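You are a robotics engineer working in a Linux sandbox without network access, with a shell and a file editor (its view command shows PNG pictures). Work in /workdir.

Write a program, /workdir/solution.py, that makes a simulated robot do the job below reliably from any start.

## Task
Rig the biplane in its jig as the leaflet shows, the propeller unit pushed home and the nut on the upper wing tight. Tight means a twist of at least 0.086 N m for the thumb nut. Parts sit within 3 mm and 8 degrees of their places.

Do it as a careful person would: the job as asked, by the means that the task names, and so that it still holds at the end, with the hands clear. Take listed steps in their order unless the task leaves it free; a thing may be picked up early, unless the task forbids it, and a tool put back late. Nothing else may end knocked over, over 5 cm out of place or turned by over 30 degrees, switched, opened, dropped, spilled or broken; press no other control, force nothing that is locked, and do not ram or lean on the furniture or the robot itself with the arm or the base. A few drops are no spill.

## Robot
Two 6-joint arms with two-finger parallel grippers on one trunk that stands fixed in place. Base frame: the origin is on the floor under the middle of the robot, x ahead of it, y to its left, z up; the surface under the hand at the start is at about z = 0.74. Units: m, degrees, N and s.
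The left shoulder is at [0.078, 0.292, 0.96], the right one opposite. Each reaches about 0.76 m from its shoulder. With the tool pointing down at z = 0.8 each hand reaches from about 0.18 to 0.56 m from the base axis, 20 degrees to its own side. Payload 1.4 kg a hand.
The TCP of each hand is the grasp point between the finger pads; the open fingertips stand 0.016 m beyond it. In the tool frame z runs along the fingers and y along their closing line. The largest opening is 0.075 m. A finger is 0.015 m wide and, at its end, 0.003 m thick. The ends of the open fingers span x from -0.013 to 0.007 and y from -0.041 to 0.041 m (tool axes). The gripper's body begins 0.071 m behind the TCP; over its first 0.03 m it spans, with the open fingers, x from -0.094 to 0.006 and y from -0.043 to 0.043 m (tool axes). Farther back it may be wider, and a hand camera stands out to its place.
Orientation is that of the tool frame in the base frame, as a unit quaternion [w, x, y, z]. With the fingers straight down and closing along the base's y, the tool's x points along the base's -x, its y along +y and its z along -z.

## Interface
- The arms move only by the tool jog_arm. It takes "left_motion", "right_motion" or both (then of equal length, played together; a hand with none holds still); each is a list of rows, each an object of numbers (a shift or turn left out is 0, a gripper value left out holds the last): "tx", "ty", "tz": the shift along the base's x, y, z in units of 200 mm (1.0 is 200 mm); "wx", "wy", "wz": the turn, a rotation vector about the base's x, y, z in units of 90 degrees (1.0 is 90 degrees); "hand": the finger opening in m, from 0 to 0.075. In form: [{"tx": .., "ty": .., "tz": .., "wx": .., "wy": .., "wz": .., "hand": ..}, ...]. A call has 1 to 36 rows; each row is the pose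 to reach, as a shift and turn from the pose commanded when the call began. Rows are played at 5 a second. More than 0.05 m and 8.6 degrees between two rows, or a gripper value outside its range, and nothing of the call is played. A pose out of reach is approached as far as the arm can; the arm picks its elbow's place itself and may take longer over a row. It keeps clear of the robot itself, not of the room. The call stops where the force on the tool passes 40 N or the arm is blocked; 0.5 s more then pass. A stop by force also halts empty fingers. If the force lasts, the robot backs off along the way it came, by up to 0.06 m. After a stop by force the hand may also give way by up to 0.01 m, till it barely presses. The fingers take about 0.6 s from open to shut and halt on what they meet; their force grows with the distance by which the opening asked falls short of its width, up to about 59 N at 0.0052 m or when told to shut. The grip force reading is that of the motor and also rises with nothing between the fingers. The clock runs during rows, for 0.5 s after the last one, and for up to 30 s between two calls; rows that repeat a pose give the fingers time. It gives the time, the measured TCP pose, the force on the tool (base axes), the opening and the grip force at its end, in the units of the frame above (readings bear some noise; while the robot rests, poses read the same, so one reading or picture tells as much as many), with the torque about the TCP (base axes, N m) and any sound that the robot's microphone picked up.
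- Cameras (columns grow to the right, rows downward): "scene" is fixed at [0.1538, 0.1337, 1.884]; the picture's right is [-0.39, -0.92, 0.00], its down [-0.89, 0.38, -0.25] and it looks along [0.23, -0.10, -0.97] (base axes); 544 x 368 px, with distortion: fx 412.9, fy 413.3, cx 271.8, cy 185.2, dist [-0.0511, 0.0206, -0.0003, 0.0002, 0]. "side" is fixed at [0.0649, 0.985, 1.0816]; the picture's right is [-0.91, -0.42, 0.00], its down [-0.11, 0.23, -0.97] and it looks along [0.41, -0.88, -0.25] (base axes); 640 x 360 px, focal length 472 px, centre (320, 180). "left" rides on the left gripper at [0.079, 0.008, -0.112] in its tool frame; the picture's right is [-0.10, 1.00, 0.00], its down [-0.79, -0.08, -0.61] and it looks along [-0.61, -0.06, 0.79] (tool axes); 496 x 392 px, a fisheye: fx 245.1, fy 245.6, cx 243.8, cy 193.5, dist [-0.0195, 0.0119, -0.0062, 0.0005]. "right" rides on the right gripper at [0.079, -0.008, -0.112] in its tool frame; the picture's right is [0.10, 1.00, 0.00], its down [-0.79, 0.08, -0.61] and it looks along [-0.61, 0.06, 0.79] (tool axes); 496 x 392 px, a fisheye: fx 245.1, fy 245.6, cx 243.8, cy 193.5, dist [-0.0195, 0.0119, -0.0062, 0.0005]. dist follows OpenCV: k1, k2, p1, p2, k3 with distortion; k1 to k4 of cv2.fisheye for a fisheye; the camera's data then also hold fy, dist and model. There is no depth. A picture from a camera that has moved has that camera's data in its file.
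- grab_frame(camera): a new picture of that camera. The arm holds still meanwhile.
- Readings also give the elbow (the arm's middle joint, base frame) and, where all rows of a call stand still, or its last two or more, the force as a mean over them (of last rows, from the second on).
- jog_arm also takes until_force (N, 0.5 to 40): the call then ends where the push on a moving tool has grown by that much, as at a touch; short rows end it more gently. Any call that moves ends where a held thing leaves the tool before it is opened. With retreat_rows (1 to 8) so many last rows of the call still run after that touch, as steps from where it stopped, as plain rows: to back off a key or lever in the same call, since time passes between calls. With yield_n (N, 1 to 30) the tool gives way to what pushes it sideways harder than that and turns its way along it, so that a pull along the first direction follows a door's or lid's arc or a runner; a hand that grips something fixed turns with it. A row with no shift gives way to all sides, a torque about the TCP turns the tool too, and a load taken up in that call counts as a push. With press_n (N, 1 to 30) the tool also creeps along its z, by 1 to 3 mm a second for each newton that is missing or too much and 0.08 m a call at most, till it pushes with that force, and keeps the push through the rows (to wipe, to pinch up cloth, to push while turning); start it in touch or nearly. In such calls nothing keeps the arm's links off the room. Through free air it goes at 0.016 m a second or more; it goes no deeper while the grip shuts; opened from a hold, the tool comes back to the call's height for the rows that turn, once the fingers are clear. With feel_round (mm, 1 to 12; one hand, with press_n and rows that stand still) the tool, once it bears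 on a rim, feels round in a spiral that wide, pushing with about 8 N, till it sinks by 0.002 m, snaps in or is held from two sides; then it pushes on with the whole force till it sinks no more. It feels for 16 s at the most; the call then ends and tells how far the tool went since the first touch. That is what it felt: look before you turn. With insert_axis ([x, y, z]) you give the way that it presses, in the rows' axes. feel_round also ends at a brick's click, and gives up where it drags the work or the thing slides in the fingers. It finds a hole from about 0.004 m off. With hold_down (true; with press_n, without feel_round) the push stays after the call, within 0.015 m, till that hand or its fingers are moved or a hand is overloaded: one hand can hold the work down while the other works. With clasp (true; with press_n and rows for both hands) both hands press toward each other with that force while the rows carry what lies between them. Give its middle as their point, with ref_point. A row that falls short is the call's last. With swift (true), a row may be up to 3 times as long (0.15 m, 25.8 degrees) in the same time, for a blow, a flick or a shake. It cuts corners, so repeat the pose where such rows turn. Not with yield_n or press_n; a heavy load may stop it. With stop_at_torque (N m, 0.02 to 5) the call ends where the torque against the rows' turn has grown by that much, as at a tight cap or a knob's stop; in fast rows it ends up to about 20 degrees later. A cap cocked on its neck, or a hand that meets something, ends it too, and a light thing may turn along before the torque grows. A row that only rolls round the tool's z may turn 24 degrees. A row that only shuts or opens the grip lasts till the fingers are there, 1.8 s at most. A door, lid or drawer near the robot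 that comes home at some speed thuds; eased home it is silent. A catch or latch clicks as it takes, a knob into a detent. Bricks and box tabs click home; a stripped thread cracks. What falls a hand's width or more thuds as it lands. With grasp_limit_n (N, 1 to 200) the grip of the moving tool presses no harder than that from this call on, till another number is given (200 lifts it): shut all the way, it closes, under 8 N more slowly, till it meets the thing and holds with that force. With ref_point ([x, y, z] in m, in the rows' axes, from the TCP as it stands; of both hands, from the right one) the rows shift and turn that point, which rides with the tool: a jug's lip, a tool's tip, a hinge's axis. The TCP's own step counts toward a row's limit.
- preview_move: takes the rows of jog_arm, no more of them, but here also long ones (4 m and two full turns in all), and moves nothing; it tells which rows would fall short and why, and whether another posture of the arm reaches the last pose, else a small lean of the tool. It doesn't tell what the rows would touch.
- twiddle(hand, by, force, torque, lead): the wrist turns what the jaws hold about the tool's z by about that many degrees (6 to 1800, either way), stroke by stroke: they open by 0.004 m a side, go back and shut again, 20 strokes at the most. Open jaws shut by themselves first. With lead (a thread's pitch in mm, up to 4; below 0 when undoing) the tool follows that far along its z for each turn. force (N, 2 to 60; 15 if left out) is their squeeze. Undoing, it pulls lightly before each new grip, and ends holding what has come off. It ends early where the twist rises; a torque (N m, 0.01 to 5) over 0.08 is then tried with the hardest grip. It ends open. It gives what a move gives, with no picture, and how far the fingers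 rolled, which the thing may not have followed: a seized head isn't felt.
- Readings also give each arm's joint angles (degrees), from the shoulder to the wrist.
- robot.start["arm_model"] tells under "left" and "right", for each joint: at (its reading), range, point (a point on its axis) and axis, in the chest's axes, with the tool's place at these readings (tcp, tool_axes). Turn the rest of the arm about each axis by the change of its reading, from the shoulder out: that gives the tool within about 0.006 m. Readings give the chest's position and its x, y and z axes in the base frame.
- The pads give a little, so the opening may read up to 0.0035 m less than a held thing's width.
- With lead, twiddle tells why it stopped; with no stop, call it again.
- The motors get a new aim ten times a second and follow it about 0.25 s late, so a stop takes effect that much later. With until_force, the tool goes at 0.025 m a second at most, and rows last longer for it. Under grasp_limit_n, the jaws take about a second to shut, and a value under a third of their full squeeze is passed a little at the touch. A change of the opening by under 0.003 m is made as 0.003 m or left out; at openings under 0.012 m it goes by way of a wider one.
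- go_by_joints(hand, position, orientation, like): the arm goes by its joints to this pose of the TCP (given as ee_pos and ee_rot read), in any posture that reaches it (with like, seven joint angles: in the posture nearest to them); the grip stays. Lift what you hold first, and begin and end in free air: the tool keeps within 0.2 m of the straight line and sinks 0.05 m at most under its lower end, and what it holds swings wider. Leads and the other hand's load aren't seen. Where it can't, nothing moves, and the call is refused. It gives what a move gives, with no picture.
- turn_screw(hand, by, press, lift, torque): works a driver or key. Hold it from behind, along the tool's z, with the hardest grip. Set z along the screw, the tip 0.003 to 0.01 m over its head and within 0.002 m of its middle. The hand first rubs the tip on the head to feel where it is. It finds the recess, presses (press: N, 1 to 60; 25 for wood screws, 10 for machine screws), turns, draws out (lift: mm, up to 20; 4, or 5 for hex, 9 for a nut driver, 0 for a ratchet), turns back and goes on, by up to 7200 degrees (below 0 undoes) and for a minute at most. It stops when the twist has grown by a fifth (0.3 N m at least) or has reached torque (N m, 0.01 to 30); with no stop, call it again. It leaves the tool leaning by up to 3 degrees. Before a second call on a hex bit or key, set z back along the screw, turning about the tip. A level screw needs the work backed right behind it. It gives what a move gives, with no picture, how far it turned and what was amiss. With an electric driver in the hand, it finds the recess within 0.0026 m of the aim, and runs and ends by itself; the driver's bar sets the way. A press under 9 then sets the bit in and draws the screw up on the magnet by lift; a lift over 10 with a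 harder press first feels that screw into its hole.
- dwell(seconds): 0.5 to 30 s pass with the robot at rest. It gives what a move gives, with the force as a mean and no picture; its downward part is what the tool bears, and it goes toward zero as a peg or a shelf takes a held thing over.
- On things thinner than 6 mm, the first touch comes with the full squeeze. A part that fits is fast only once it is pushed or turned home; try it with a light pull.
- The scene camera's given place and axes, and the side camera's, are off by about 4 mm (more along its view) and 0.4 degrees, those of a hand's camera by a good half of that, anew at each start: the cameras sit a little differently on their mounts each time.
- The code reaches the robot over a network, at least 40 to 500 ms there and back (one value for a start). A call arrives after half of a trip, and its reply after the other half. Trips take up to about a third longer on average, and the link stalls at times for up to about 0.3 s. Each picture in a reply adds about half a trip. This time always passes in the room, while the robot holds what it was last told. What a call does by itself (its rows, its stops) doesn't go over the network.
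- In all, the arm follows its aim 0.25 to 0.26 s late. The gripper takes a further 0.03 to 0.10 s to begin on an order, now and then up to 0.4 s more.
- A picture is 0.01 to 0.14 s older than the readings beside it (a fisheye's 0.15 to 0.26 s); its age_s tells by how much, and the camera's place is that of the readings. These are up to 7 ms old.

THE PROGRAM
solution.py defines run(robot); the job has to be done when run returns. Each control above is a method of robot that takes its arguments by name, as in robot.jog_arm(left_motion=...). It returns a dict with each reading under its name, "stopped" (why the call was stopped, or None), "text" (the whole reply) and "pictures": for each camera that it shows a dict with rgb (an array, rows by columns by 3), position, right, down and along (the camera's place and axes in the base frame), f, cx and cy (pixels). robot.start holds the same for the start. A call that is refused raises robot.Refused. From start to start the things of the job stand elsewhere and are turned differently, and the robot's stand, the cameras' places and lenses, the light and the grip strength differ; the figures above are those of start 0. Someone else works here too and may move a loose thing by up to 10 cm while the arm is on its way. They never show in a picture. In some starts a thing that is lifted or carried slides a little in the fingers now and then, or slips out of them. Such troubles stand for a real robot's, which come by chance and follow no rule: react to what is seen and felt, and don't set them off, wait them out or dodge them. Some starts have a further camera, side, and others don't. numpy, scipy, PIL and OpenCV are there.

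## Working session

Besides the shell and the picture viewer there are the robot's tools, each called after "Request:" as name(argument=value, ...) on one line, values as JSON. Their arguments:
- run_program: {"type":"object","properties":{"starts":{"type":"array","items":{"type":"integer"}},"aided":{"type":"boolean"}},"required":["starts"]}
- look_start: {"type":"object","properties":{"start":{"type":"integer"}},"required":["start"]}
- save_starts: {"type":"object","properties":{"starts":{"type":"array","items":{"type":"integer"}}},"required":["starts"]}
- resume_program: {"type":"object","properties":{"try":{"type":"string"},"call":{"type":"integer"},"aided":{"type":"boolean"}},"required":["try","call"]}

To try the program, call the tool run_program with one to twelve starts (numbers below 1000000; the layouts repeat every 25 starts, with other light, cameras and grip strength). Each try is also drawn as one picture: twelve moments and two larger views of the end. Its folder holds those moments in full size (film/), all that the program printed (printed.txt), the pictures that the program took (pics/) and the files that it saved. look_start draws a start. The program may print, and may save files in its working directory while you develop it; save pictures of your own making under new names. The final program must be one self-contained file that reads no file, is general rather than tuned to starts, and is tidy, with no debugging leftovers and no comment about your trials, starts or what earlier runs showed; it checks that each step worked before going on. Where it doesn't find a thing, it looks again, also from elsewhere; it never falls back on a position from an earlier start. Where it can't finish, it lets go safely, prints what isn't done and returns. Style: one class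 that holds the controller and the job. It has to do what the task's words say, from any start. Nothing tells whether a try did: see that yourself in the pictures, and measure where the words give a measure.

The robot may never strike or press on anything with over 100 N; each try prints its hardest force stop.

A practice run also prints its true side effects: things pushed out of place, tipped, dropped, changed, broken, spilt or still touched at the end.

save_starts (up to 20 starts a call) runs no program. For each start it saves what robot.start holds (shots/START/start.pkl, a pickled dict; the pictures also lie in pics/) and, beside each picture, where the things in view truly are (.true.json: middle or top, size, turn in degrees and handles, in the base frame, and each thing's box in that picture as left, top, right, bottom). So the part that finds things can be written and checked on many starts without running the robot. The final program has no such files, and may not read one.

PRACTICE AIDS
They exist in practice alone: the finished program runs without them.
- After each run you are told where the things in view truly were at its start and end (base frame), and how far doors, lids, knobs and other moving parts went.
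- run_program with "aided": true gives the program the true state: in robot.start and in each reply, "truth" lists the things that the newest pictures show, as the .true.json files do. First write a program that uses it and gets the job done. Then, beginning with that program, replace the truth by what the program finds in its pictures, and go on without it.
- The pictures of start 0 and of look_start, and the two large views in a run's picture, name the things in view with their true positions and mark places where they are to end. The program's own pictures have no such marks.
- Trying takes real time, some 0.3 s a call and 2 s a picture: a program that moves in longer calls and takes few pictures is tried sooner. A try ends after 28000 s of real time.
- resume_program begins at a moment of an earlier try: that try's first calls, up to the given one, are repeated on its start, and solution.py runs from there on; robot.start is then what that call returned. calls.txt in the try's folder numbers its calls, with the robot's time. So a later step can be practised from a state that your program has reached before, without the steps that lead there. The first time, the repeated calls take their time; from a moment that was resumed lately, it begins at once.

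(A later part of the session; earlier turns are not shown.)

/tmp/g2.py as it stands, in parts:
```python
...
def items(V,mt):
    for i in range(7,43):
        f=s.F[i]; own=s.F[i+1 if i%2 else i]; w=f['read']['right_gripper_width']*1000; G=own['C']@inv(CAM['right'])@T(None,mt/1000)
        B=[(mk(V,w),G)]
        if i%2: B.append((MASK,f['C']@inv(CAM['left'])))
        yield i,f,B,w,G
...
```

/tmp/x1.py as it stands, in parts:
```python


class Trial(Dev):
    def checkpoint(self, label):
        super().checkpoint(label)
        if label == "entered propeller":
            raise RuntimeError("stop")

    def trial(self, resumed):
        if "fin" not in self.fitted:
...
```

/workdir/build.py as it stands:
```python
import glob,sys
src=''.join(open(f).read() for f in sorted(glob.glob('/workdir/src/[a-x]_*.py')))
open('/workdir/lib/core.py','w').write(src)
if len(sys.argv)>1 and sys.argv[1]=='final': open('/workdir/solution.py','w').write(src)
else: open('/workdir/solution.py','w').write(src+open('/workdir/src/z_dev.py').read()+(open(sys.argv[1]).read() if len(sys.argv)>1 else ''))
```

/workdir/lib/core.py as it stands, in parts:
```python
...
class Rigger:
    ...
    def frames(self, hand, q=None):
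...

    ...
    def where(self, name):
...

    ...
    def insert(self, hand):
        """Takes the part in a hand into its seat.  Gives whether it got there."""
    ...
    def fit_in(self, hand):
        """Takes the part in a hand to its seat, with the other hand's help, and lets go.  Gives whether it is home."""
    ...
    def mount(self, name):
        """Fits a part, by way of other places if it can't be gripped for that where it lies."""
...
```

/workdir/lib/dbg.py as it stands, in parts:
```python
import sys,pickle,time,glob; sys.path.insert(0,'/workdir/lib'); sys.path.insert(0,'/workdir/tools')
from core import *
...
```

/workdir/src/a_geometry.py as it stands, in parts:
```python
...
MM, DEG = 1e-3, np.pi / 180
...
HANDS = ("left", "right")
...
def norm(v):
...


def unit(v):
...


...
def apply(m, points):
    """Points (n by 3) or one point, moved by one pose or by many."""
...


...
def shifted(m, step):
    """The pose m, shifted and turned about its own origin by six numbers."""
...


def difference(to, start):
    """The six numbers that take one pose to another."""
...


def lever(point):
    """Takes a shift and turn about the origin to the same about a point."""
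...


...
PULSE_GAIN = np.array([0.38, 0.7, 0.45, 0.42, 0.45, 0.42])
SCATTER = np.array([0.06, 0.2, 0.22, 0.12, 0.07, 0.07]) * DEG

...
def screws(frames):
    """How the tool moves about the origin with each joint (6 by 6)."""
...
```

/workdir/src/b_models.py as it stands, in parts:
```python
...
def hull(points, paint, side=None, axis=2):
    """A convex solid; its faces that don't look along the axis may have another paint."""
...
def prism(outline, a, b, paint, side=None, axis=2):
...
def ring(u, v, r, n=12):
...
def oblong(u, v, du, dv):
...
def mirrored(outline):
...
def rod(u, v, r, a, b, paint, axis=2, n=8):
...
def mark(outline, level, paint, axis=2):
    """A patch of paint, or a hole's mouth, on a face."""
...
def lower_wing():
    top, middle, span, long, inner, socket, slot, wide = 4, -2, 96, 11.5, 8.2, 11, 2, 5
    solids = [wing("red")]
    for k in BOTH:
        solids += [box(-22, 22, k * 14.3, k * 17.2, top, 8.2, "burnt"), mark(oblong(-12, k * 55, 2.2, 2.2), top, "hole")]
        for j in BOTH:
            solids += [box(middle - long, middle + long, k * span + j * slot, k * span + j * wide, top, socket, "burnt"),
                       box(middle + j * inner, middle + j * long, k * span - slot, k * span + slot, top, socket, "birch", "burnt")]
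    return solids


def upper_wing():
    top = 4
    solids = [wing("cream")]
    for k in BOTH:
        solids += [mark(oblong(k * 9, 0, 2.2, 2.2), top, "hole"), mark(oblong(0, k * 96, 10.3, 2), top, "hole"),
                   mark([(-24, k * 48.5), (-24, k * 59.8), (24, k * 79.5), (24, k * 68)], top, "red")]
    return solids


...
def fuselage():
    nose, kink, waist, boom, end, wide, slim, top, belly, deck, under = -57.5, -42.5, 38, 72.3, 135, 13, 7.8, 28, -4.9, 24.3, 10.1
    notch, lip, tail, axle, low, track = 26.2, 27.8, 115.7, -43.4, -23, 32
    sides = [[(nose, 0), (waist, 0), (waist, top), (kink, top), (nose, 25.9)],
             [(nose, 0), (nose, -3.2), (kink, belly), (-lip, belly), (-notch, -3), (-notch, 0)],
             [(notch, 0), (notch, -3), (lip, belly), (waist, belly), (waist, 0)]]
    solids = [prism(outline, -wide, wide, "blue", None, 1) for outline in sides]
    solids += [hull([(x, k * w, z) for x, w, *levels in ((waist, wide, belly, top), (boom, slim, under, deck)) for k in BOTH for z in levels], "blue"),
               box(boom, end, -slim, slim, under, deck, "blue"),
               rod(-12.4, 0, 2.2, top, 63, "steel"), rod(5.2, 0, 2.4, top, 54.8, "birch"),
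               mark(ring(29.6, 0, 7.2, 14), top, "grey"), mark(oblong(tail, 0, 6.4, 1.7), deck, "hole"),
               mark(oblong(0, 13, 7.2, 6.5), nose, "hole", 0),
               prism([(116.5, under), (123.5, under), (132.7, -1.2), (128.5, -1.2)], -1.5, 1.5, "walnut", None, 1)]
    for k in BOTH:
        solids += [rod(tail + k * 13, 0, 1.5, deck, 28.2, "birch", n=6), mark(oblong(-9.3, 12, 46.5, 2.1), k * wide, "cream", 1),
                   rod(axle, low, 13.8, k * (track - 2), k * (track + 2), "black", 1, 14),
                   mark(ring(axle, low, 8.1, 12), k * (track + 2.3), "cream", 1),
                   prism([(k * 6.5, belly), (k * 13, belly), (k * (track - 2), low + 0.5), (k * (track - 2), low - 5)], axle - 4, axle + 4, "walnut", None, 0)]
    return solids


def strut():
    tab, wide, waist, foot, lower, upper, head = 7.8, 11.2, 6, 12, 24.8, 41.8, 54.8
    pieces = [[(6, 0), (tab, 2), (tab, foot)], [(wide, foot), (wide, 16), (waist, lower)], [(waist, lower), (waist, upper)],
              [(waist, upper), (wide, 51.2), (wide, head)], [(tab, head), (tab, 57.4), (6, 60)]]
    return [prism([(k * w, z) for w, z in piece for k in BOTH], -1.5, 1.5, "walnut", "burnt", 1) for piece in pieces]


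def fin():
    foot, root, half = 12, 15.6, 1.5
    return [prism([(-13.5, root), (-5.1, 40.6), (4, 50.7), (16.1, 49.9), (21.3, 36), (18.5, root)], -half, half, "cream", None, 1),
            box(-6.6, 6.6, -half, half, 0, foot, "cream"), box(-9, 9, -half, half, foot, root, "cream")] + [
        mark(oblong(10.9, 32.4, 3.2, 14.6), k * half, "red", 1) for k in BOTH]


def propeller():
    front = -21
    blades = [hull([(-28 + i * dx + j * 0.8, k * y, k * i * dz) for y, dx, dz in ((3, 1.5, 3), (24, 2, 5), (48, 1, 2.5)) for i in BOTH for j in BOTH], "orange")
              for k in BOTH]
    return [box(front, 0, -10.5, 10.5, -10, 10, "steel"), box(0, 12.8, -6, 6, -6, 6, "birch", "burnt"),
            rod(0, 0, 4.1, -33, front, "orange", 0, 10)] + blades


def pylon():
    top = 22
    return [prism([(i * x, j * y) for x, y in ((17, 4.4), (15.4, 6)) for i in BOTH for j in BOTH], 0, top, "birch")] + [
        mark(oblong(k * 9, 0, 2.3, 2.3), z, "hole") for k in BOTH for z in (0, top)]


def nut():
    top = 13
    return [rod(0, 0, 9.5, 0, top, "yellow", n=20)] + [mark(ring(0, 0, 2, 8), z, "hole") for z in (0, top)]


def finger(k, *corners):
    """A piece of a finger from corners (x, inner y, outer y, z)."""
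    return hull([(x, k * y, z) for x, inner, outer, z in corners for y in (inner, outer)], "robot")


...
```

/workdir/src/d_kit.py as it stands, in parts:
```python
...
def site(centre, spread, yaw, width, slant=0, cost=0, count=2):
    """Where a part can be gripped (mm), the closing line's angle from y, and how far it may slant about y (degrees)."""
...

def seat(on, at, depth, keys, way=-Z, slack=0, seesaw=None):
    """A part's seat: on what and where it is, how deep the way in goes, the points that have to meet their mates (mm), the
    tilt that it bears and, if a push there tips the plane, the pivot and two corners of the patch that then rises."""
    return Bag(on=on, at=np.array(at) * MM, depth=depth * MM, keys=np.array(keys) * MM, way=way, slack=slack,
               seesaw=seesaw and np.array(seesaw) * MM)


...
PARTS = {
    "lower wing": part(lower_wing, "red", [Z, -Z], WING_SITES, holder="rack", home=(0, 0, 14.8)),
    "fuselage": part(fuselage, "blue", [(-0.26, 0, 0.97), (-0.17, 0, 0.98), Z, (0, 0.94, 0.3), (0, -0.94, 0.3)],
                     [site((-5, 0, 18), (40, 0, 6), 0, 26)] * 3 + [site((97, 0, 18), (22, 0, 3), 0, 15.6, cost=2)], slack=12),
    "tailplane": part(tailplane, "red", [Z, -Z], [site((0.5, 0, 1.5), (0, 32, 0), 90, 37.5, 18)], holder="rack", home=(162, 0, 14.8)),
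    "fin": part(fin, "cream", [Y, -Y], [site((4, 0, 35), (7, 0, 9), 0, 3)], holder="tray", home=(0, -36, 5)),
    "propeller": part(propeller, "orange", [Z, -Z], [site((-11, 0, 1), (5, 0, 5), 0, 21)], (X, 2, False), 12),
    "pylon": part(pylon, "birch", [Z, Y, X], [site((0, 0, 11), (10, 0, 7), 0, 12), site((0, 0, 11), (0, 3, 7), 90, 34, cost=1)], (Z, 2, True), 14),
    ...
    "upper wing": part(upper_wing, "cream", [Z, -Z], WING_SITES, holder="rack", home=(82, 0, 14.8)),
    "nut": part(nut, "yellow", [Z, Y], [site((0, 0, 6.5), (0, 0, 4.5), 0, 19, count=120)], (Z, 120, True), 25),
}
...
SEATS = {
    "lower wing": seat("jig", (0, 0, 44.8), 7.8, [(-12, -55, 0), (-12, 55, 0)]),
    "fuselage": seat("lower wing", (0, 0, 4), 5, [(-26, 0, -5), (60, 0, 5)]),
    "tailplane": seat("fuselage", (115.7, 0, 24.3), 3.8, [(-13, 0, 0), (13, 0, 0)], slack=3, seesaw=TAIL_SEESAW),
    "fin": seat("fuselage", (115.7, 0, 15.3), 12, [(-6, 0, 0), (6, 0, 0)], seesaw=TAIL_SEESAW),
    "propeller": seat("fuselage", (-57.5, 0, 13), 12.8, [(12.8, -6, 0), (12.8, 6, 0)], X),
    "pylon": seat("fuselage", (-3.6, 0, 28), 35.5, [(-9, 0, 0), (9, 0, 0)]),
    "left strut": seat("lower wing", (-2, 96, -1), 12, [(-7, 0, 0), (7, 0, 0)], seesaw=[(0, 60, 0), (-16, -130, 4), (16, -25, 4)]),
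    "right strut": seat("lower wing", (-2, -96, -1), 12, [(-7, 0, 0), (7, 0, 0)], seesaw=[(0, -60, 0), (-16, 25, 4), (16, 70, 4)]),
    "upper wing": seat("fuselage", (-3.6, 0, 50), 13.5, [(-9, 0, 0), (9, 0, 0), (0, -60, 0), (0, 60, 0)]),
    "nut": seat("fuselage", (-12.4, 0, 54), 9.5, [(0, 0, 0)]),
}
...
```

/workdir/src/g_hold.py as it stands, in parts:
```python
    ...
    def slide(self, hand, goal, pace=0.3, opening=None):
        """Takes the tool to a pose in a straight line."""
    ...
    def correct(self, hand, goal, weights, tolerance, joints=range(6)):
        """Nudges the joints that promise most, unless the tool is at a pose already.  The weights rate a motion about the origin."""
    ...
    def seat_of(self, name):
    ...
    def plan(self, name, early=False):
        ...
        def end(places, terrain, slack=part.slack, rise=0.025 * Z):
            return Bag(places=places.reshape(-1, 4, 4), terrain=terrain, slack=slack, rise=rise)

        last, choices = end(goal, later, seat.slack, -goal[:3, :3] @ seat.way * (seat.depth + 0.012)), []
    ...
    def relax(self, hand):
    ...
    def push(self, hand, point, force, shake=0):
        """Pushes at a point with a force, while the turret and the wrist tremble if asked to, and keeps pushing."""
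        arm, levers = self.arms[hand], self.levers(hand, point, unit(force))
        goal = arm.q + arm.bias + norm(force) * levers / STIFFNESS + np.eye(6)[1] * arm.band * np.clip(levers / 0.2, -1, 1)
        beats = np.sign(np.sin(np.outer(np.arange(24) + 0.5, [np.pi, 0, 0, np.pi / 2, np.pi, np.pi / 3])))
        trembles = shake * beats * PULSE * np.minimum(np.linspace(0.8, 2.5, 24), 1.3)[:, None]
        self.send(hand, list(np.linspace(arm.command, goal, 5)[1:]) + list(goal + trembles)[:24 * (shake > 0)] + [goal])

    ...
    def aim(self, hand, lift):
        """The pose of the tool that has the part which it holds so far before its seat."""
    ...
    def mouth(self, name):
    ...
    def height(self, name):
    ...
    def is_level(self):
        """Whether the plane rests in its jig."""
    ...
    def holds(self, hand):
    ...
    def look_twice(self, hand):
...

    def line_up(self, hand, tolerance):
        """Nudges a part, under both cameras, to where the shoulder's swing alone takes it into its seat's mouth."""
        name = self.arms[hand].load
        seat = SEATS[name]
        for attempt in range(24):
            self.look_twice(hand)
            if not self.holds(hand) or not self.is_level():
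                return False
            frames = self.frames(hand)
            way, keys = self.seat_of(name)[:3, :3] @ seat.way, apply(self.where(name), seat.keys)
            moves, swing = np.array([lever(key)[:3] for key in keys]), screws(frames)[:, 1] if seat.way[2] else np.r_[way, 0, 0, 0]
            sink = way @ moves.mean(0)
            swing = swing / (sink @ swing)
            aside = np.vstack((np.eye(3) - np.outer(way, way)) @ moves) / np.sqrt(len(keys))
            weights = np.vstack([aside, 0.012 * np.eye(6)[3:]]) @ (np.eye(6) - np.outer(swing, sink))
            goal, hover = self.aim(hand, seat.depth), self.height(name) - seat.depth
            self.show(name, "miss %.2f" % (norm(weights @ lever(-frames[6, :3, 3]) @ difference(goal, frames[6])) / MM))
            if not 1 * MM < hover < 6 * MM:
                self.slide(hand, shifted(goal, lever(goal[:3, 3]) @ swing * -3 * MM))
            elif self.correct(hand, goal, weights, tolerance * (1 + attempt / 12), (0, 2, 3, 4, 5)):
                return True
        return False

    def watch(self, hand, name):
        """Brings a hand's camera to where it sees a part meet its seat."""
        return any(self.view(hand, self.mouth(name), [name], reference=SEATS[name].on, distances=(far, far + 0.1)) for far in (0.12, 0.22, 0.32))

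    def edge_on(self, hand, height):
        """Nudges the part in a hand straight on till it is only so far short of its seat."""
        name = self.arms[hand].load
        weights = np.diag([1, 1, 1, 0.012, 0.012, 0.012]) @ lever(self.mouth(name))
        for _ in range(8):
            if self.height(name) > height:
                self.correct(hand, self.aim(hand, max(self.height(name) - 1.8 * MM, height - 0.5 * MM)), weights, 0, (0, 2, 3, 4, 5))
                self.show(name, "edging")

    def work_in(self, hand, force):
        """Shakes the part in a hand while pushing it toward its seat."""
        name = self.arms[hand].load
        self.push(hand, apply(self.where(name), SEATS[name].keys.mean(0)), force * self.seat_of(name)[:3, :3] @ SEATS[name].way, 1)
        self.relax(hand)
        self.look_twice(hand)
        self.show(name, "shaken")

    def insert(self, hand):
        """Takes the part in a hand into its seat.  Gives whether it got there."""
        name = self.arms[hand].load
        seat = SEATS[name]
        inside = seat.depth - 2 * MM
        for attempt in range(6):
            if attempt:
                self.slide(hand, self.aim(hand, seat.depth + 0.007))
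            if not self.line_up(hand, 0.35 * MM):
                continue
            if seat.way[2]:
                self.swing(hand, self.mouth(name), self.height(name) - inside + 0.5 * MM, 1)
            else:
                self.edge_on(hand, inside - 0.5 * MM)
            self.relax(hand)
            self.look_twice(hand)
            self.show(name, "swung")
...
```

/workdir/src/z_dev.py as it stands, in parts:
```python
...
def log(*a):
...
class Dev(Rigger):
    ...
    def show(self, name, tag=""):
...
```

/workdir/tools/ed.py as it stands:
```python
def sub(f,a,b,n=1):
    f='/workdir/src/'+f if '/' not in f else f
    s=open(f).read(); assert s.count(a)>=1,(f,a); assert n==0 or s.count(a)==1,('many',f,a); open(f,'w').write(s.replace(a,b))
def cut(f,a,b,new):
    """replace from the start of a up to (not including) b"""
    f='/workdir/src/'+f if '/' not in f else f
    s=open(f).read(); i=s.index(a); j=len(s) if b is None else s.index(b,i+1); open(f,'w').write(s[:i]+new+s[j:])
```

View /workdir/v/a.png

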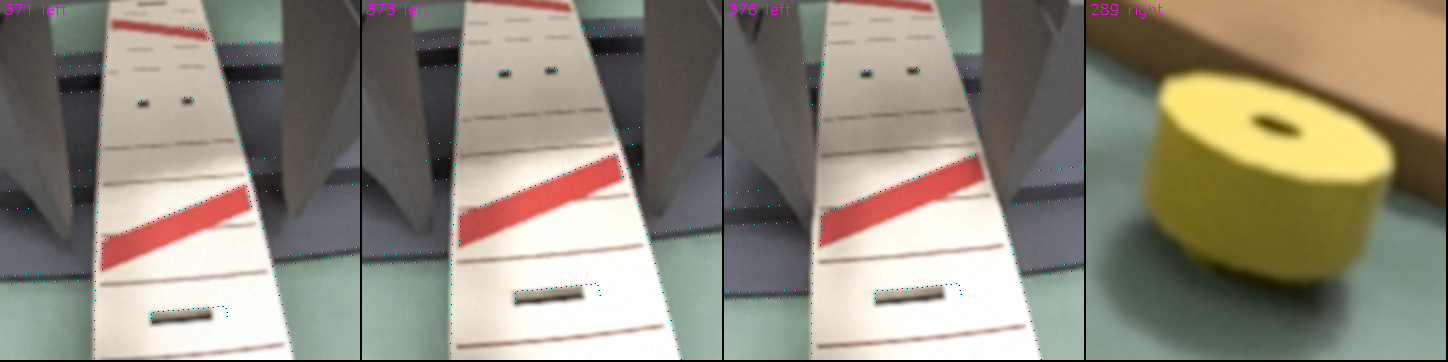

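```bash
cd /workdir; python3 - <<'E'
import sys; sys.path.insert(0,'/workdir/tools')
from ed import *
cut('b_models.py','def propeller():','def pylon():','''def propeller():
    front, half, bevel, hub, thick, pitch = -20, 11, 1.1, -26.5, 1.1, 0.4
    cowling = [(front / 2 + i * (-front / 2 - a), j * (half - b), k * (half - c))
               for a, b, c in bevel * (1 - np.eye(3)) for i, j, k in itertools.product(BOTH, repeat=3)]
    blades = [hull([(hub - i * pitch * w + j * thick, k * y, k * i * w) for y, w in ((3.5, 2.4), (20, 6.1), (38, 5.9), (48, 2.3))
                    for i in BOTH for j in BOTH], "orange") for k in BOTH]
    spinner = hull([(x, y, z) for x, r in ((front, 4.1), (-28.5, 3.9), (-34.3, 1.1)) for y, z in ring(0, 0, r, 10)], "orange")
    return [hull(cowling, "steel"), prism(mirrored([(0, 6), (12, 6), (13.2, 4.9)]), -5.5, 5.5, "birch", "burnt"), spinner] + blades


''')
cut('b_models.py','def nut():','def finger(','''def nut():
    neck, top = 3.1, 13
    return [rod(0, 0, 9.9, neck, top, "yellow", n=20), rod(0, 0, 6.5, 0, neck, "yellow", n=12)] + [mark(ring(0, 0, 2.1, 8), z, "hole") for z in (0, top)]


''')
sub('b_models.py','''        solids += [mark(oblong(k * 9, 0, 2.2, 2.2), top, "hole"), mark(oblong(0, k * 96, 10.3, 2), top, "hole"),''','''        solids += [mark(oblong(middle + k * 9, 0, 2.2, 2.2), top, "hole"), mark(oblong(-1.9, k * 96, 8.2, 1.9), top, "hole"),''')
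sub('b_models.py','''def upper_wing():
    top = 4
''','''def upper_wing():
    top, middle = 4, -0.1
''')
sub('b_models.py','''rod(-12.4, 0, 2.2, top, 63, "steel"), rod(5.2, 0, 2.4, top, 54.8, "birch"),''','''rod(-12.4, 0, 1.9, top, 63, "steel"),
               hull([(x, y, z) for r, z in ((2.1, top), (2.1, 54.3), (0.7, 56.5)) for x, y in ring(5.2, 0, r, 8)], "birch"),''')
E
python3 build.py /tmp/x1.py; RE=upper_wing python3 tools/ortho.py upper_wing 2 4 -30 30 -12 104 4 5 026:371 026:373 026:376 026:369; cp v/a.png v/b.png; cat lib/refit.py | head -70
```

```text
Traceback (most recent call last):
  File "/workdir/tools/ortho.py", line 11, in <module>
    r,shot=load(run,c)
           ~~~~^^^^^^^
  File "/workdir/lib/dbg.py", line 33, in load
    mem,shot=pickle.load(open(f'{run}/snaps/{int(call):04d}.pkl','rb')); vars(r).update(mem); r.covariance=r.covariance.astype(float); shot.image=shot.image.astype(np.float32)
                         ~~~~^^^^^^^^^^^^^^^^^^^^^^^^^^^^^^^^^^^^^^^^^
FileNotFoundError: [Errno 2] No such file or directory: '/workdir/runs/026_start9/snaps/0369.pkl'
cat: lib/refit.py: No such file or directory
```

View /workdir/v/b.png

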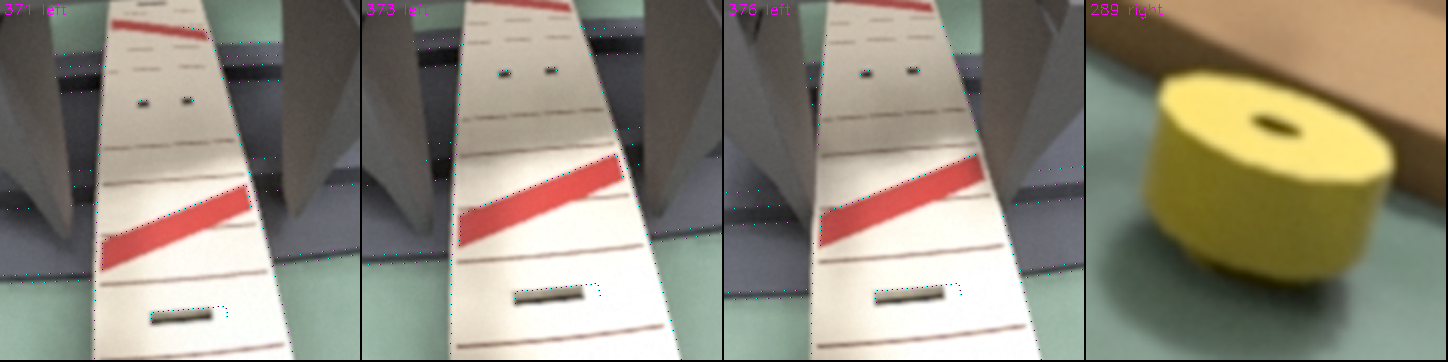

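```bash
cd /workdir; RE=upper_wing python3 tools/ortho.py upper_wing 2 4 -30 30 -12 104 4 6 026:371 026:373 026:376; cat tools/refit.py | head -60
```

```text
"""bundle adjustment of the numeric literals of model functions over snapshots (r, shot)"""
import ast,inspect,core
from dbg import *
class Lit:
    def __init__(s,fn,skip=()):
        s.fn=fn; s.src=inspect.getsource(fn); s.src=(inspect.getsource(core.wing) if 'wing("' in s.src else '')+s.src; s.tree=ast.parse(s.src); s.nodes=[]
        bad=set()
        for n in ast.walk(s.tree):
            if isinstance(n,ast.keyword): bad.add(id(n.value))
            if isinstance(n,ast.BinOp) and isinstance(n.op,ast.Div): bad.add(id(n.right))
        s.V0=s.verts()
        for n in sorted((n for n in ast.walk(s.tree) if isinstance(n,ast.Constant) and type(n.value) in(int,float)),key=lambda n:(n.lineno,n.col_offset)):
            if id(n) in bad or n.value==0 or n.value in skip: continue
            v=n.value; n.value=v+.01
            try: V=s.verts(); ok=V.shape==s.V0.shape
            except Exception: ok=False
            n.value=v
            if ok and np.abs(V-s.V0).max()>0: n.d=(V-s.V0)/.01; n.v0=v; s.nodes.append(n)
    def solids(s):
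        g=dict(vars(core)); exec(compile(s.tree,'x','exec'),g); return g[s.fn.__name__]()
    def verts(s): return np.vstack([x[0] for x in s.solids()])*MM
    def text(s,sd):
        L=s.src.split('\n')
        for n,e in sorted(zip(s.nodes,sd),key=lambda a:(-a[0].lineno,-a[0].col_offset)):
            l=L[n.lineno-1]; L[n.lineno-1]=l[:n.col_offset]+('%g'%n.v0)+('?' if e>.35 else '' if abs(n.value-n.v0)<.15 else '>%.1f'%n.value)+l[n.end_col_offset:]
        return '\n'.join(L)
def model_of(name): return PARTS[name].model if name in PARTS else FIXTURES[name][0]
def refit(items,fns,passes=((4,1.5),(3,1),(3,.8),(3,.7),(3,.6),(3,.6)),psig=1.,skip={},camsig=six(2,1),thingsig=six(1,1),planar=()):
    """items: list of (r,shot,key) ; key(name)-> id under which that thing's pose is shared (None: skip the thing)"""
    lits={f:Lit(f,skip.get(f.__name__,())) for f in fns}; col={}; n=0
    for f,l in lits.items(): col[f]=n; n+=len(l.nodes)
    poses={}; npar=n
    for i,(r,shot,key) in enumerate(items):
        W={k:r.where(k) for k in r.present+[shot.camera]}; J=inverse(W['jig'])
        r.extra=[(sh,J@p) for sh,p in r.arm_bodies('left')+r.arm_bodies('right')]; r.W={k:J@v for k,v in W.items()}
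        for k in r.present:
            if key(k) is not None: poses[key(k)]=[r.W[k],k]
        poses['cam',i]=[r.W[shot.camera],None]
    for k in poses: col[k]=n; n+=6
    for reach,sg in passes:
        shapes={f:build(l.solids()) for f,l in lits.items()}; H=np.zeros((n,n)); g=np.zeros(n); st=[]
        for i,(r,shot,key) in enumerate(items):
            B=[(shapes.get(model_of(k),r.shapes[k]),poses[key(k)][0] if key(k) is not None else r.W[k]) for k in r.present]; eye=poses['cam',i][0]
            want=[j for j,k in enumerate(r.present) if key(k) is not None]
            e=outline(B+r.extra,want,shot.lens,eye,5,[j for j in range(len(B)+len(r.extra)) if j not in want])
            if len(e.depth)<6: continue
            match(shot.image,e,reach,shot.tint); P=np.zeros_like(e.point)
            for j in want: P[e.body==j]=apply(B[j][1],e.point[e.body==j])
            _,sl=edge_slopes(shot.lens,eye,P,e.normal); Jm=np.zeros((len(P),n)); c=col['cam',i]; Jm[:,c:c+6]=-sl@lever(-eye[:3,3])
            for j in want:
                k=e.body==j; name=r.present[j]; c=col[key(name)]; Jm[k,c:c+6]=sl[k]@lever(-B[j][1][:3,3]); f=model_of(name)
                if f in lits and k.any():
                    gl=sl[k,:3]@B[j][1][:3,:3]; t=e.share[k,None]
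                    for a,nd in enumerate(lits[f].nodes): Jm[k,col[f]+a]=((nd.d[e.edge[k,0]]*(1-t)+nd.d[e.edge[k,1]]*t)*gl).sum(1)
            m,w=choose(e,np.zeros(len(P)),sg); st.append((np.sqrt((w*m*m).sum()/(w.sum()+1e-9)),w.mean())); w=w*e.weight/sg**2
            nz=np.flatnonzero(np.abs(Jm).sum(0)); Jm=Jm[:,nz]; H[np.ix_(nz,nz)]+=Jm.T@(Jm*w[:,None]); g[nz]+=Jm.T@(w*m)
        pri=np.full(n,1/psig**2)
        for k,(p,name) in poses.items():
            c=col[k]; pri[c:c+6]=1/(camsig if name is None else six(.001,.001) if name=='jig' else six((1,1,.001),(.001,.001,1)) if name in FIXTURES or name in planar else thingsig)**2
        C=np.linalg.inv(H+np.diag(pri)); d=C@g
```

View /workdir/v/a.png

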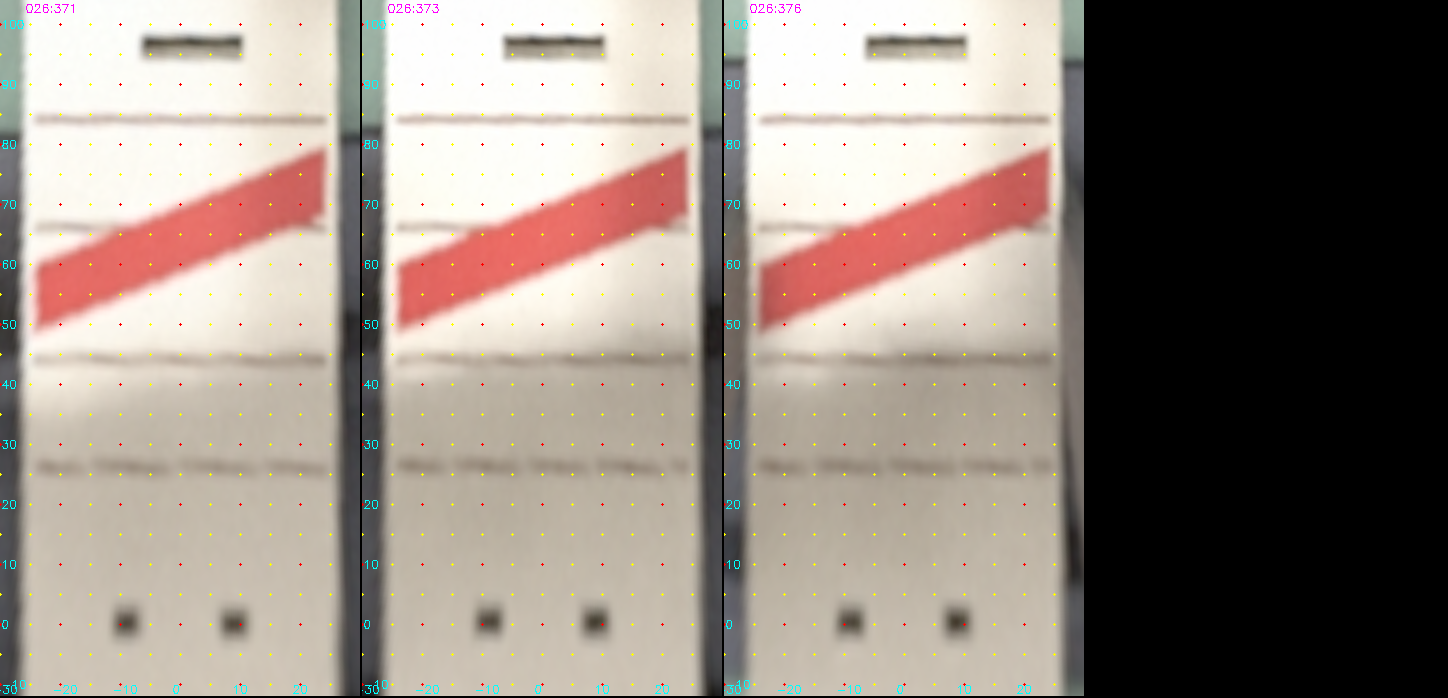

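```bash
cd /workdir; sed -i 's/oblong(-1.9, k \* 96, 8.2, 1.9)/oblong(2, k * 96, 8.3, 1.9)/' src/b_models.py; python3 build.py /tmp/x1.py; time python3 tools/rf.py fuselage,propeller,nut,pylon,strut,upper_wing,lower_wing,fin 026:258:376 025:253:257 023:198:215 2>&1 | grep -v '^$' | cut -c1-200
```

```text
55 views
rms 0.33 inl 0.65
def fuselage():
    nose, kink, waist, boom, end, wide, slim, top, belly, deck, under = -57.5>57.9, -42.5?, 38, 72.3?, 135, 13, 7.8>7.6, 28, -4.9, 24.3>24.6, 10.1>10.3
    notch, lip, tail, axle, low, track = 26.2, 27.8?, 115.7?, -43.4>44.1, -23, 32?
    sides = [[(nose, 0), (waist, 0), (waist, top), (kink, top), (nose, 25.9)],
             [(nose, 0), (nose, -3.2>3.0), (kink, belly), (-lip, belly), (-notch, -3?), (-notch, 0)],
             [(notch, 0), (notch, -3?), (lip, belly), (waist, belly), (waist, 0)]]
    solids = [prism(outline, -wide, wide, "blue", None, 1) for outline in sides]
    solids += [hull([(x, k * w, z) for x, w, *levels in ((waist, wide, belly, top), (boom, slim, under, deck)) for k in BOTH for z in levels], "blue"),
               box(boom, end, -slim, slim, under, deck, "blue"),
               rod(-12.4>13.0, 0, 1.9, top, 63>62.6, "steel"),
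               hull([(x, y, z) for r, z in ((2.1, top), (2.1, 54.3?), (0.7?, 56.5>56.8)) for x, y in ring(5.2, 0, r, 8)], "birch"),
               mark(ring(29.6>29.0, 0, 7.2>7.5, 14), top, "grey"), mark(oblong(tail, 0, 6.4?, 1.7?), deck, "hole"),
               mark(oblong(0, 13?, 7.2>7.4, 6.5?), nose, "hole", 0),
               prism([(116.5?, under), (123.5?, under), (132.7?, -1.2?), (128.5?, -1.2?)], -1.5?, 1.5?, "walnut", None, 1)]
    for k in BOTH:
        solids += [rod(tail + k * 13?, 0, 1.5, deck, 28.2>28.5, "birch", n=6), mark(oblong(-9.3, 12, 46.5, 2.1), k * wide, "cream", 1),
                   rod(axle, low, 13.8>14.0, k * (track - 2?), k * (track + 2?), "black", 1, 14),
                   mark(ring(axle, low, 8.1>8.3, 12), k * (track + 2.3?), "cream", 1),
                   prism([(k * 6.5>7.0, belly), (k * 13>12.8, belly), (k * (track - 2?), low + 0.5?), (k * (track - 2?), low - 5?)], axle - 4, axle + 4, "walnut", None, 0)]
    return solids
def propeller():
    front, half, bevel, hub, thick, pitch = -20, 11>10.7, 1.1, -26.5, 1.1>0.9, 0.4
    cowling = [(front / 2 + i * (-front / 2 - a), j * (half - b), k * (half - c))
               for a, b, c in bevel * (1 - np.eye(3)) for i, j, k in itertools.product(BOTH, repeat=3)]
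    blades = [hull([(hub - i * pitch * w + j * thick, k * y, k * i * w) for y, w in ((3.5>3.8, 2.4), (20?, 6.1), (38>39.7, 5.9>5.5), (48, 2.3>1.8))
                    for i in BOTH for j in BOTH], "orange") for k in BOTH]
    spinner = hull([(x, y, z) for x, r in ((front, 4.1), (-28.5?, 3.9>4.1), (-34.3>33.9, 1.1)) for y, z in ring(0, 0, r, 10)], "orange")
    return [hull(cowling, "steel"), prism(mirrored([(0, 6), (12>12.8, 6), (13.2>14.1, 4.9>4.7)]), -5.5>6.1, 5.5>5.8, "birch", "burnt"), spinner] + blades
def nut():
    neck, top = 3.1>3.5, 13>12.7
    return [rod(0, 0, 9.9, neck, top, "yellow", n=20), rod(0, 0, 6.5?, 0, neck, "yellow", n=12)] + [mark(ring(0, 0, 2.1?, 8), z, "hole") for z in (0, top)]
def pylon():
    top = 22
    return [prism([(i * x, j * y) for x, y in ((17, 4.4?), (15.4>16.1, 6)) for i in BOTH for j in BOTH], 0, top, "birch")] + [
        mark(oblong(k * 9, 0, 2.3, 2.3), z, "hole") for k in BOTH for z in (0, top)]
def strut():
    tab, wide, waist, foot, lower, upper, head = 7.8>8.0, 11.2, 6, 12>10.7, 24.8>23.9, 41.8>40.7, 54.8>53.6
    pieces = [[(6?, 0), (tab, 2?), (tab, foot)], [(wide, foot), (wide, 16>15.0), (waist, lower)], [(waist, lower), (waist, upper)],
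              [(waist, upper), (wide, 51.2>50.2), (wide, head)], [(tab, head), (tab, 57.4?), (6>6.5, 60>58.9)]]
    return [prism([(k * w, z) for w, z in piece for k in BOTH], -1.5, 1.5, "walnut", "burnt", 1) for piece in pieces]
def wing(paint):
    return prism(mirrored([(-26, 128>127.5), (-20>19.8, 137), (-6?, 140), (14?, 138), (26>26.2, 130)]), 0, 4?, paint)
def upper_wing():
    top, middle = 4?, -0.1
    solids = [wing("cream")]
    for k in BOTH:
        solids += [mark(oblong(middle + k * 9, 0, 2.2, 2.2), top, "hole"), mark(oblong(2, k * 96>95.7, 8.3>8.5, 1.9), top, "hole"),
                   mark([(-24?, k * 48.5>48.0), (-24?, k * 59.8?), (24>24.5, k * 79.5?), (24>24.3, k * 68)], top, "red")]
    return solids
def wing(paint):
    return prism(mirrored([(-26, 128?), (-20, 137), (-6?, 140), (14?, 138), (26, 130)]), 0, 4, paint)
def lower_wing():
    top, middle, span, long, inner, socket, slot, wide = 4, -2, 96, 11.5, 8.2>8.0, 11, 2, 5
    solids = [wing("red")]
    for k in BOTH:
        solids += [box(-22, 22, k * 14.3>15.0, k * 17.2>17.0, top, 8.2>9.1, "burnt"), mark(oblong(-12?, k * 55?, 2.2?, 2.2?), top, "hole")]
        for j in BOTH:
            solids += [box(middle - long, middle + long, k * span + j * slot, k * span + j * wide, top, socket, "burnt"),
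                       box(middle + j * inner, middle + j * long, k * span - slot, k * span + slot, top, socket, "birch", "burnt")]
    return solids
def fin():
    foot, root, half = 12>12.3, 15.6>14.9, 1.5>1.7
    return [prism([(-13.5, root), (-5.1?, 40.6?), (4?, 50.7>50.1), (16.1?, 49.9?), (21.3>21.1, 36?), (18.5?, root)], -half, half, "cream", None, 1),
            box(-6.6?, 6.6?, -half, half, 0, foot, "cream"), box(-9?, 9?, -half, half, foot, root, "cream")] + [
        mark(oblong(10.9, 32.4?, 3.2, 14.6>16.2), k * half, "red", 1) for k in BOTH]
real	0m9.657s
user	0m17.589s
sys	0m0.282s
```

```bash
cd /workdir; python3 - <<'E'
import sys; sys.path.insert(0,'/workdir/tools')
from ed import *
f='b_models.py'
sub(f,'-57.5, -42.5, 38, 72.3, 135, 13, 7.8, 28, -4.9, 24.3, 10.1','-57.9, -42.5, 38, 72.3, 135, 13, 7.7, 28, -4.9, 24.4, 10.2')
sub(f,'26.2, 27.8, 115.7, -43.4, -23, 32','26.2, 27.8, 116, -44, -23, 32')
sub(f,'rod(-12.4, 0, 1.9, top, 63, "steel")','rod(-13, 0, 1.9, top, 62.8, "steel")')
sub(f,'(0.7, 56.5)) for x, y in ring(5.2, 0, r, 8)','(0.7, 56.8)) for x, y in ring(5, 0, r, 8)')
sub(f,'ring(29.6, 0, 7.2, 14)','ring(29, 0, 7.5, 14)')
sub(f,'deck, 28.2, "birch"','deck, 28.4, "birch"')
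sub(f,'rod(axle, low, 13.8,','rod(axle, low, 14,')
sub(f,'ring(axle, low, 8.1, 12)','ring(axle, low, 8.3, 12)')
sub(f,'-20, 11, 1.1, -26.5, 1.1, 0.4','-20, 10.8, 1.1, -26.5, 0.9, 0.4')
sub(f,'((3.5, 2.4), (20, 6.1), (38, 5.9), (48, 2.3))','((3.8, 2.4), (20, 6.1), (39.7, 5.5), (48, 1.8))')
sub(f,'(-28.5, 3.9), (-34.3, 1.1)','(-28.5, 4.1), (-34, 1.1)')
sub(f,'[(0, 6), (12, 6), (13.2, 4.9)]), -5.5, 5.5','[(0, 6), (12.8, 6), (14, 4.7)]), -5.9, 5.9')
sub(f,'neck, top = 3.1, 13','neck, top = 3.5, 12.8')
sub(f,'(15.4, 6)','(16, 6)')
sub(f,'7.8, 11.2, 6, 12, 24.8, 41.8, 54.8','8, 11.2, 6, 11, 24.2, 41, 53.9')
sub(f,'(wide, 16), (waist, lower)','(wide, 15.3), (waist, lower)')
sub(f,'(wide, 51.2)','(wide, 50.5)')
sub(f,'(tab, 57.4), (6, 60)','(tab, 57.4), (6.3, 59.6)')
sub(f,'''    top, middle = 4, -0.1
''','''    top = 4
''')
sub(f,'oblong(middle + k * 9, 0, 2.2, 2.2)','oblong(k * 9, 0, 2.2, 2.2)')
sub(f,'oblong(2, k * 96, 8.3, 1.9)','oblong(2, k * 96, 8.4, 1.9)')
sub(f,'(24, k * 79.5), (24, k * 68)','(24.3, k * 79.5), (24.3, k * 68)')
sub(f,'k * 14.3, k * 17.2, top, 8.2','k * 14.7, k * 17.1, top, 8.8')
sub(f,'foot, root, half = 12, 15.6, 1.5','foot, root, half = 12, 15, 1.5')
sub(f,'oblong(10.9, 32.4, 3.2, 14.6)','oblong(10.9, 32.4, 3.2, 15.5)')
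f='d_kit.py'
sub(f,'(115.7, 0, 24.3), 3.8','(116, 0, 24.4), 4')
sub(f,'(115.7, 0, 15.3)','(116, 0, 15.2)')
sub(f,'(-57.5, 0, 13), 12.8, [(12.8, -6, 0), (12.8, 6, 0)]','(-57.9, 0, 13), 14, [(14, -6, 0), (14, 6, 0)]')
sub(f,'(-3.6, 0, 28), 35.5','(-4, 0, 28), 35')
sub(f,'(-2, 96, -1), 12','(-2, 96, 0), 11')
sub(f,'(-2, -96, -1), 12','(-2, -96, 0), 11')
sub(f,'(-3.6, 0, 50), 13.5','(-4, 0, 50), 13')
sub(f,'(-12.4, 0, 54), 9.5','(-13, 0, 54), 9')
sub(f,'[site((-11, 0, 1), (5, 0, 5), 0, 21)]','[site((-10, 0, 1), (4, 0, 5), 0, 22)]')
sub(f,'[site((0, 0, 6.5), (0, 0, 4.5), 0, 19, count=120)], (Z, 120, True), 25','[site((0, 0, 8.2), (0, 0, 3), 0, 19.6, count=120)], (Z, 120, False), 25')
f='g_hold.py'
sub(f,'''np.eye(6)[1] * arm.band * np.clip(levers / 0.2, -1, 1)''','''np.eye(6)[1] * arm.band * -unit(force)[2]''')
cut(f,'    def line_up(','    def watch(','''    def entry(self, hand):
        """How the tool moves about the origin when the part in it goes one unit toward its seat by the fewest joints."""
        name, twists = self.arms[hand].load, screws(self.frames(hand))
        way, moves = self.seat_of(name)[:3, :3] @ SEATS[name].way, lever(self.mouth(name)) @ twists
        if SEATS[name].way[2]:
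            return twists[:, 1] / (way @ moves[:3, 1])
        rates = np.linalg.lstsq(np.diag([1, 1, 0, 0.03, 0.03, 0.03]) @ moves[:, NIMBLE], np.r_[way, 0, 0, 0], rcond=None)[0]
        return twists[:, NIMBLE] @ rates

    def line_up(self, hand, tolerance):
        """Nudges a part, under both cameras, to where its entry leads into its seat's mouth."""
        name = self.arms[hand].load
        seat = SEATS[name]
        for attempt in range(24):
            self.look_twice(hand)
            if not self.holds(hand) or not self.is_level():
                return False
            way, keys = self.seat_of(name)[:3, :3] @ seat.way, apply(self.where(name), seat.keys)
            moves, entry, tool = np.array([lever(key)[:3] for key in keys]), self.entry(hand), self.where(hand + " tool")
            aside = np.vstack((np.eye(3) - np.outer(way, way)) @ moves) / np.sqrt(len(keys))
            weights = np.vstack([aside, 0.012 * np.eye(6)[3:]]) @ (np.eye(6) - np.outer(entry, way @ moves.mean(0)))
            goal, hover = self.aim(hand, seat.depth), self.height(name) - seat.depth
            self.show(name, "miss %.2f" % (norm(weights @ lever(-tool[:3, 3]) @ difference(goal, tool)) / MM))
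            if not 1 * MM < hover < 7 * MM:
                self.slide(hand, shifted(goal, lever(goal[:3, 3]) @ entry * -3.5 * MM))
            elif self.correct(hand, goal, weights, tolerance * (1 + attempt / 12), NIMBLE + [2]):
                return True
        return False

''')
cut(f,'    def edge_on(','    def work_in(','''    def edge_on(self, hand, height):
        """Nudges the part in a hand along its entry till it is only so far short of its seat."""
        name = self.arms[hand].load
        weights = np.diag([1, 1, 0, 0.03, 0.03, 0.03]) @ lever(self.mouth(name))
        for _ in range(8):
            if self.height(name) > height:
                self.correct(hand, self.aim(hand, max(self.height(name) - 2 * MM, height - 0.5 * MM)), weights, 0, NIMBLE)
                self.show(name, "edging")

''')
sub('a_geometry.py','''SCATTER = ''','''NIMBLE = [0, 3, 4, 5]
SCATTER = ''')
sub(f,'''            if not self.line_up(hand, 0.35 * MM):''','''            if not self.line_up(hand, seat.play):''')
sub('d_kit.py','''def seat(on, at, depth, keys, way=-Z, slack=0, seesaw=None):''','''def seat(on, at, depth, keys, way=-Z, slack=0, play=0.35, seesaw=None):''')
sub('d_kit.py','''slack=slack,
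               seesaw=''','''slack=slack, play=play * MM,
               seesaw=''')
sub('d_kit.py','''(14, 6, 0)], X)''','''(14, 6, 0)], X, play=0.5)''')
E
cat > /tmp/x1.py <<'E'


class Trial(Dev):
    def checkpoint(self, label):
        super().checkpoint(label)
        if label == "entered propeller":
            hand, name = [(h, a.load) for h, a in self.arms.items() if a.load][0]
            self.slide(hand, self.aim(hand, -0.5 * MM))
            self.look_twice(hand)
            self.show(name, "slid"); self.show("fuselage")
            super().checkpoint("slid")
            for force in (4, 8, 12, 16, 20, 25):
                self.push(hand, self.mouth(name), force * self.seat_of(name)[:3, :3] @ unit(np.array([1, 0, -0.2])))
                log("force", force, self.robot.last[hand + "_wrist_force"], "lag", (self.arms[hand].command - self.arms[hand].q) / DEG)
                self.relax(hand)
                self.look_twice(hand)
                self.show(name, "pushed"); self.show("fuselage")
                if self.height(name) < 0.7 * MM or not self.is_level():
                    break
            raise RuntimeError("stop")

    def trial(self, resumed):
        for hand in HANDS:
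            if self.arms[hand].load:
                self.fit_in(hand)
        for name in PARTS:
            if name not in self.fitted:
                self.mount(name)
E
echo "025_start9 256" > resume.txt; python3 build.py /tmp/x1.py; python3 -c "import solution"
```

```text
(no output)
```

Request:
resume_program(try="025_start9", call=256)

```text
start 9: the program ran to its end; ended at 610 s after 81 calls; force stops 0; side effects: biplane nose is still touched; picture: runs/027_start9/film.png
truly, at the start (base frame, m): lower wing middle [0.395, 0.27, 0.76], turned -90.0 degrees; upper wing middle [0.477, 0.27, 0.757], turned -90.0 degrees; tailplane middle [0.557, 0.27, 0.756], turned -90.0 degrees; fuselage middle [0.547, 0.071, 0.775], turned -98.0 degrees; wing strut middle [0.537, -0.364, 0.775], turned -90.0 degrees; wing strut middle [0.537, -0.4, 0.775], turned -90.0 degrees; wing pylon middle [0.615, -0.305, 0.751], turned -146.0 degrees; tail fin middle [0.542, -0.436, 0.77], turned -90.0 degrees; propeller unit middle [0.411, -0.4, 0.771], turned -90.0 degrees; thumb nut middle [0.56, -0.174, 0.746], turned 9.0 degrees; mailing box lid flap middle [0.3, -0.581, 0.741], turned to 0.0 degrees (shut 90.0, open 0.0); mailing box left lid wing middle [0.191, -0.671, 0.741], turned to 0.0 degrees (shut 90.0, open 0.0); mailing box lid middle [0.3, -0.673, 0.741], turned to 0.0 degrees (shut 90.0, open 0.0); mailing box right lid wing middle [0.409, -0.671, 0.741], turned to 0.0 degrees (shut 90.0, open 0.0); mailing box left back ear middle [0.181, -0.771, 0.741], turned to 0.0 degrees (shut 90.0, open 0.0); mailing box back wall middle [0.3, -0.77, 0.741], turned to -0.0 degrees (shut 90.0, open 0.0)
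truly, at the end (base frame, m): lower wing middle [0.465, -0.035, 0.791], turned -90.0 degrees; upper wing middle [0.477, 0.27, 0.757], turned -90.0 degrees; tailplane middle [0.587, -0.035, 0.812], turned -91.0 degrees; fuselage middle [0.509, -0.034, 0.804], turned -91.0 degrees; wing strut middle [0.537, -0.364, 0.775], turned -90.0 degrees; wing strut middle [0.537, -0.4, 0.775], turned -90.0 degrees; wing pylon middle [0.615, -0.305, 0.751], turned -146.0 degrees; tail fin middle [0.592, -0.035, 0.826], turned -91.0 degrees; propeller unit middle [0.402, -0.032, 0.807], turned -91.0 degrees; thumb nut middle [0.56, -0.174, 0.746], turned 9.0 degrees; biplane leaflet middle [0.722, -0.015, 0.885], turned -90.0 degrees
truly, parts that move: mailing box lid flap turns from 90 (shut) to 0 (open) degrees: 0 at the start, 0 to 0 on the way, 0 at the end; mailing box left lid wing turns from 90 (shut) to 0 (open) degrees: 0 at the start, 0 to 0 on the way, 0 at the end; mailing box lid turns from 90 (shut) to 0 (open) degrees: 0 at the start, 0 to 0 on the way, 0 at the end; mailing box right lid wing turns from 90 (shut) to 0 (open) degrees: 0 at the start, 0 to 0 on the way, 0 at the end; mailing box left back ear turns from 90 (shut) to 0 (open) degrees: 0 at the start, 0 to 0 on the way, 0 at the end; mailing box back wall turns from 90 (shut) to 0 (open) degrees: -0 at the start, -0 to -0 on the way, -0 at the end; mailing box right back ear turns from 90 (shut) to 0 (open) degrees: 0 at the start, 0 to 0 on the way, 0 at the end
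^^
  File "solution.py", line 2081, in checkpoint
    raise RuntimeError("stop")
RuntimeError: stop
```

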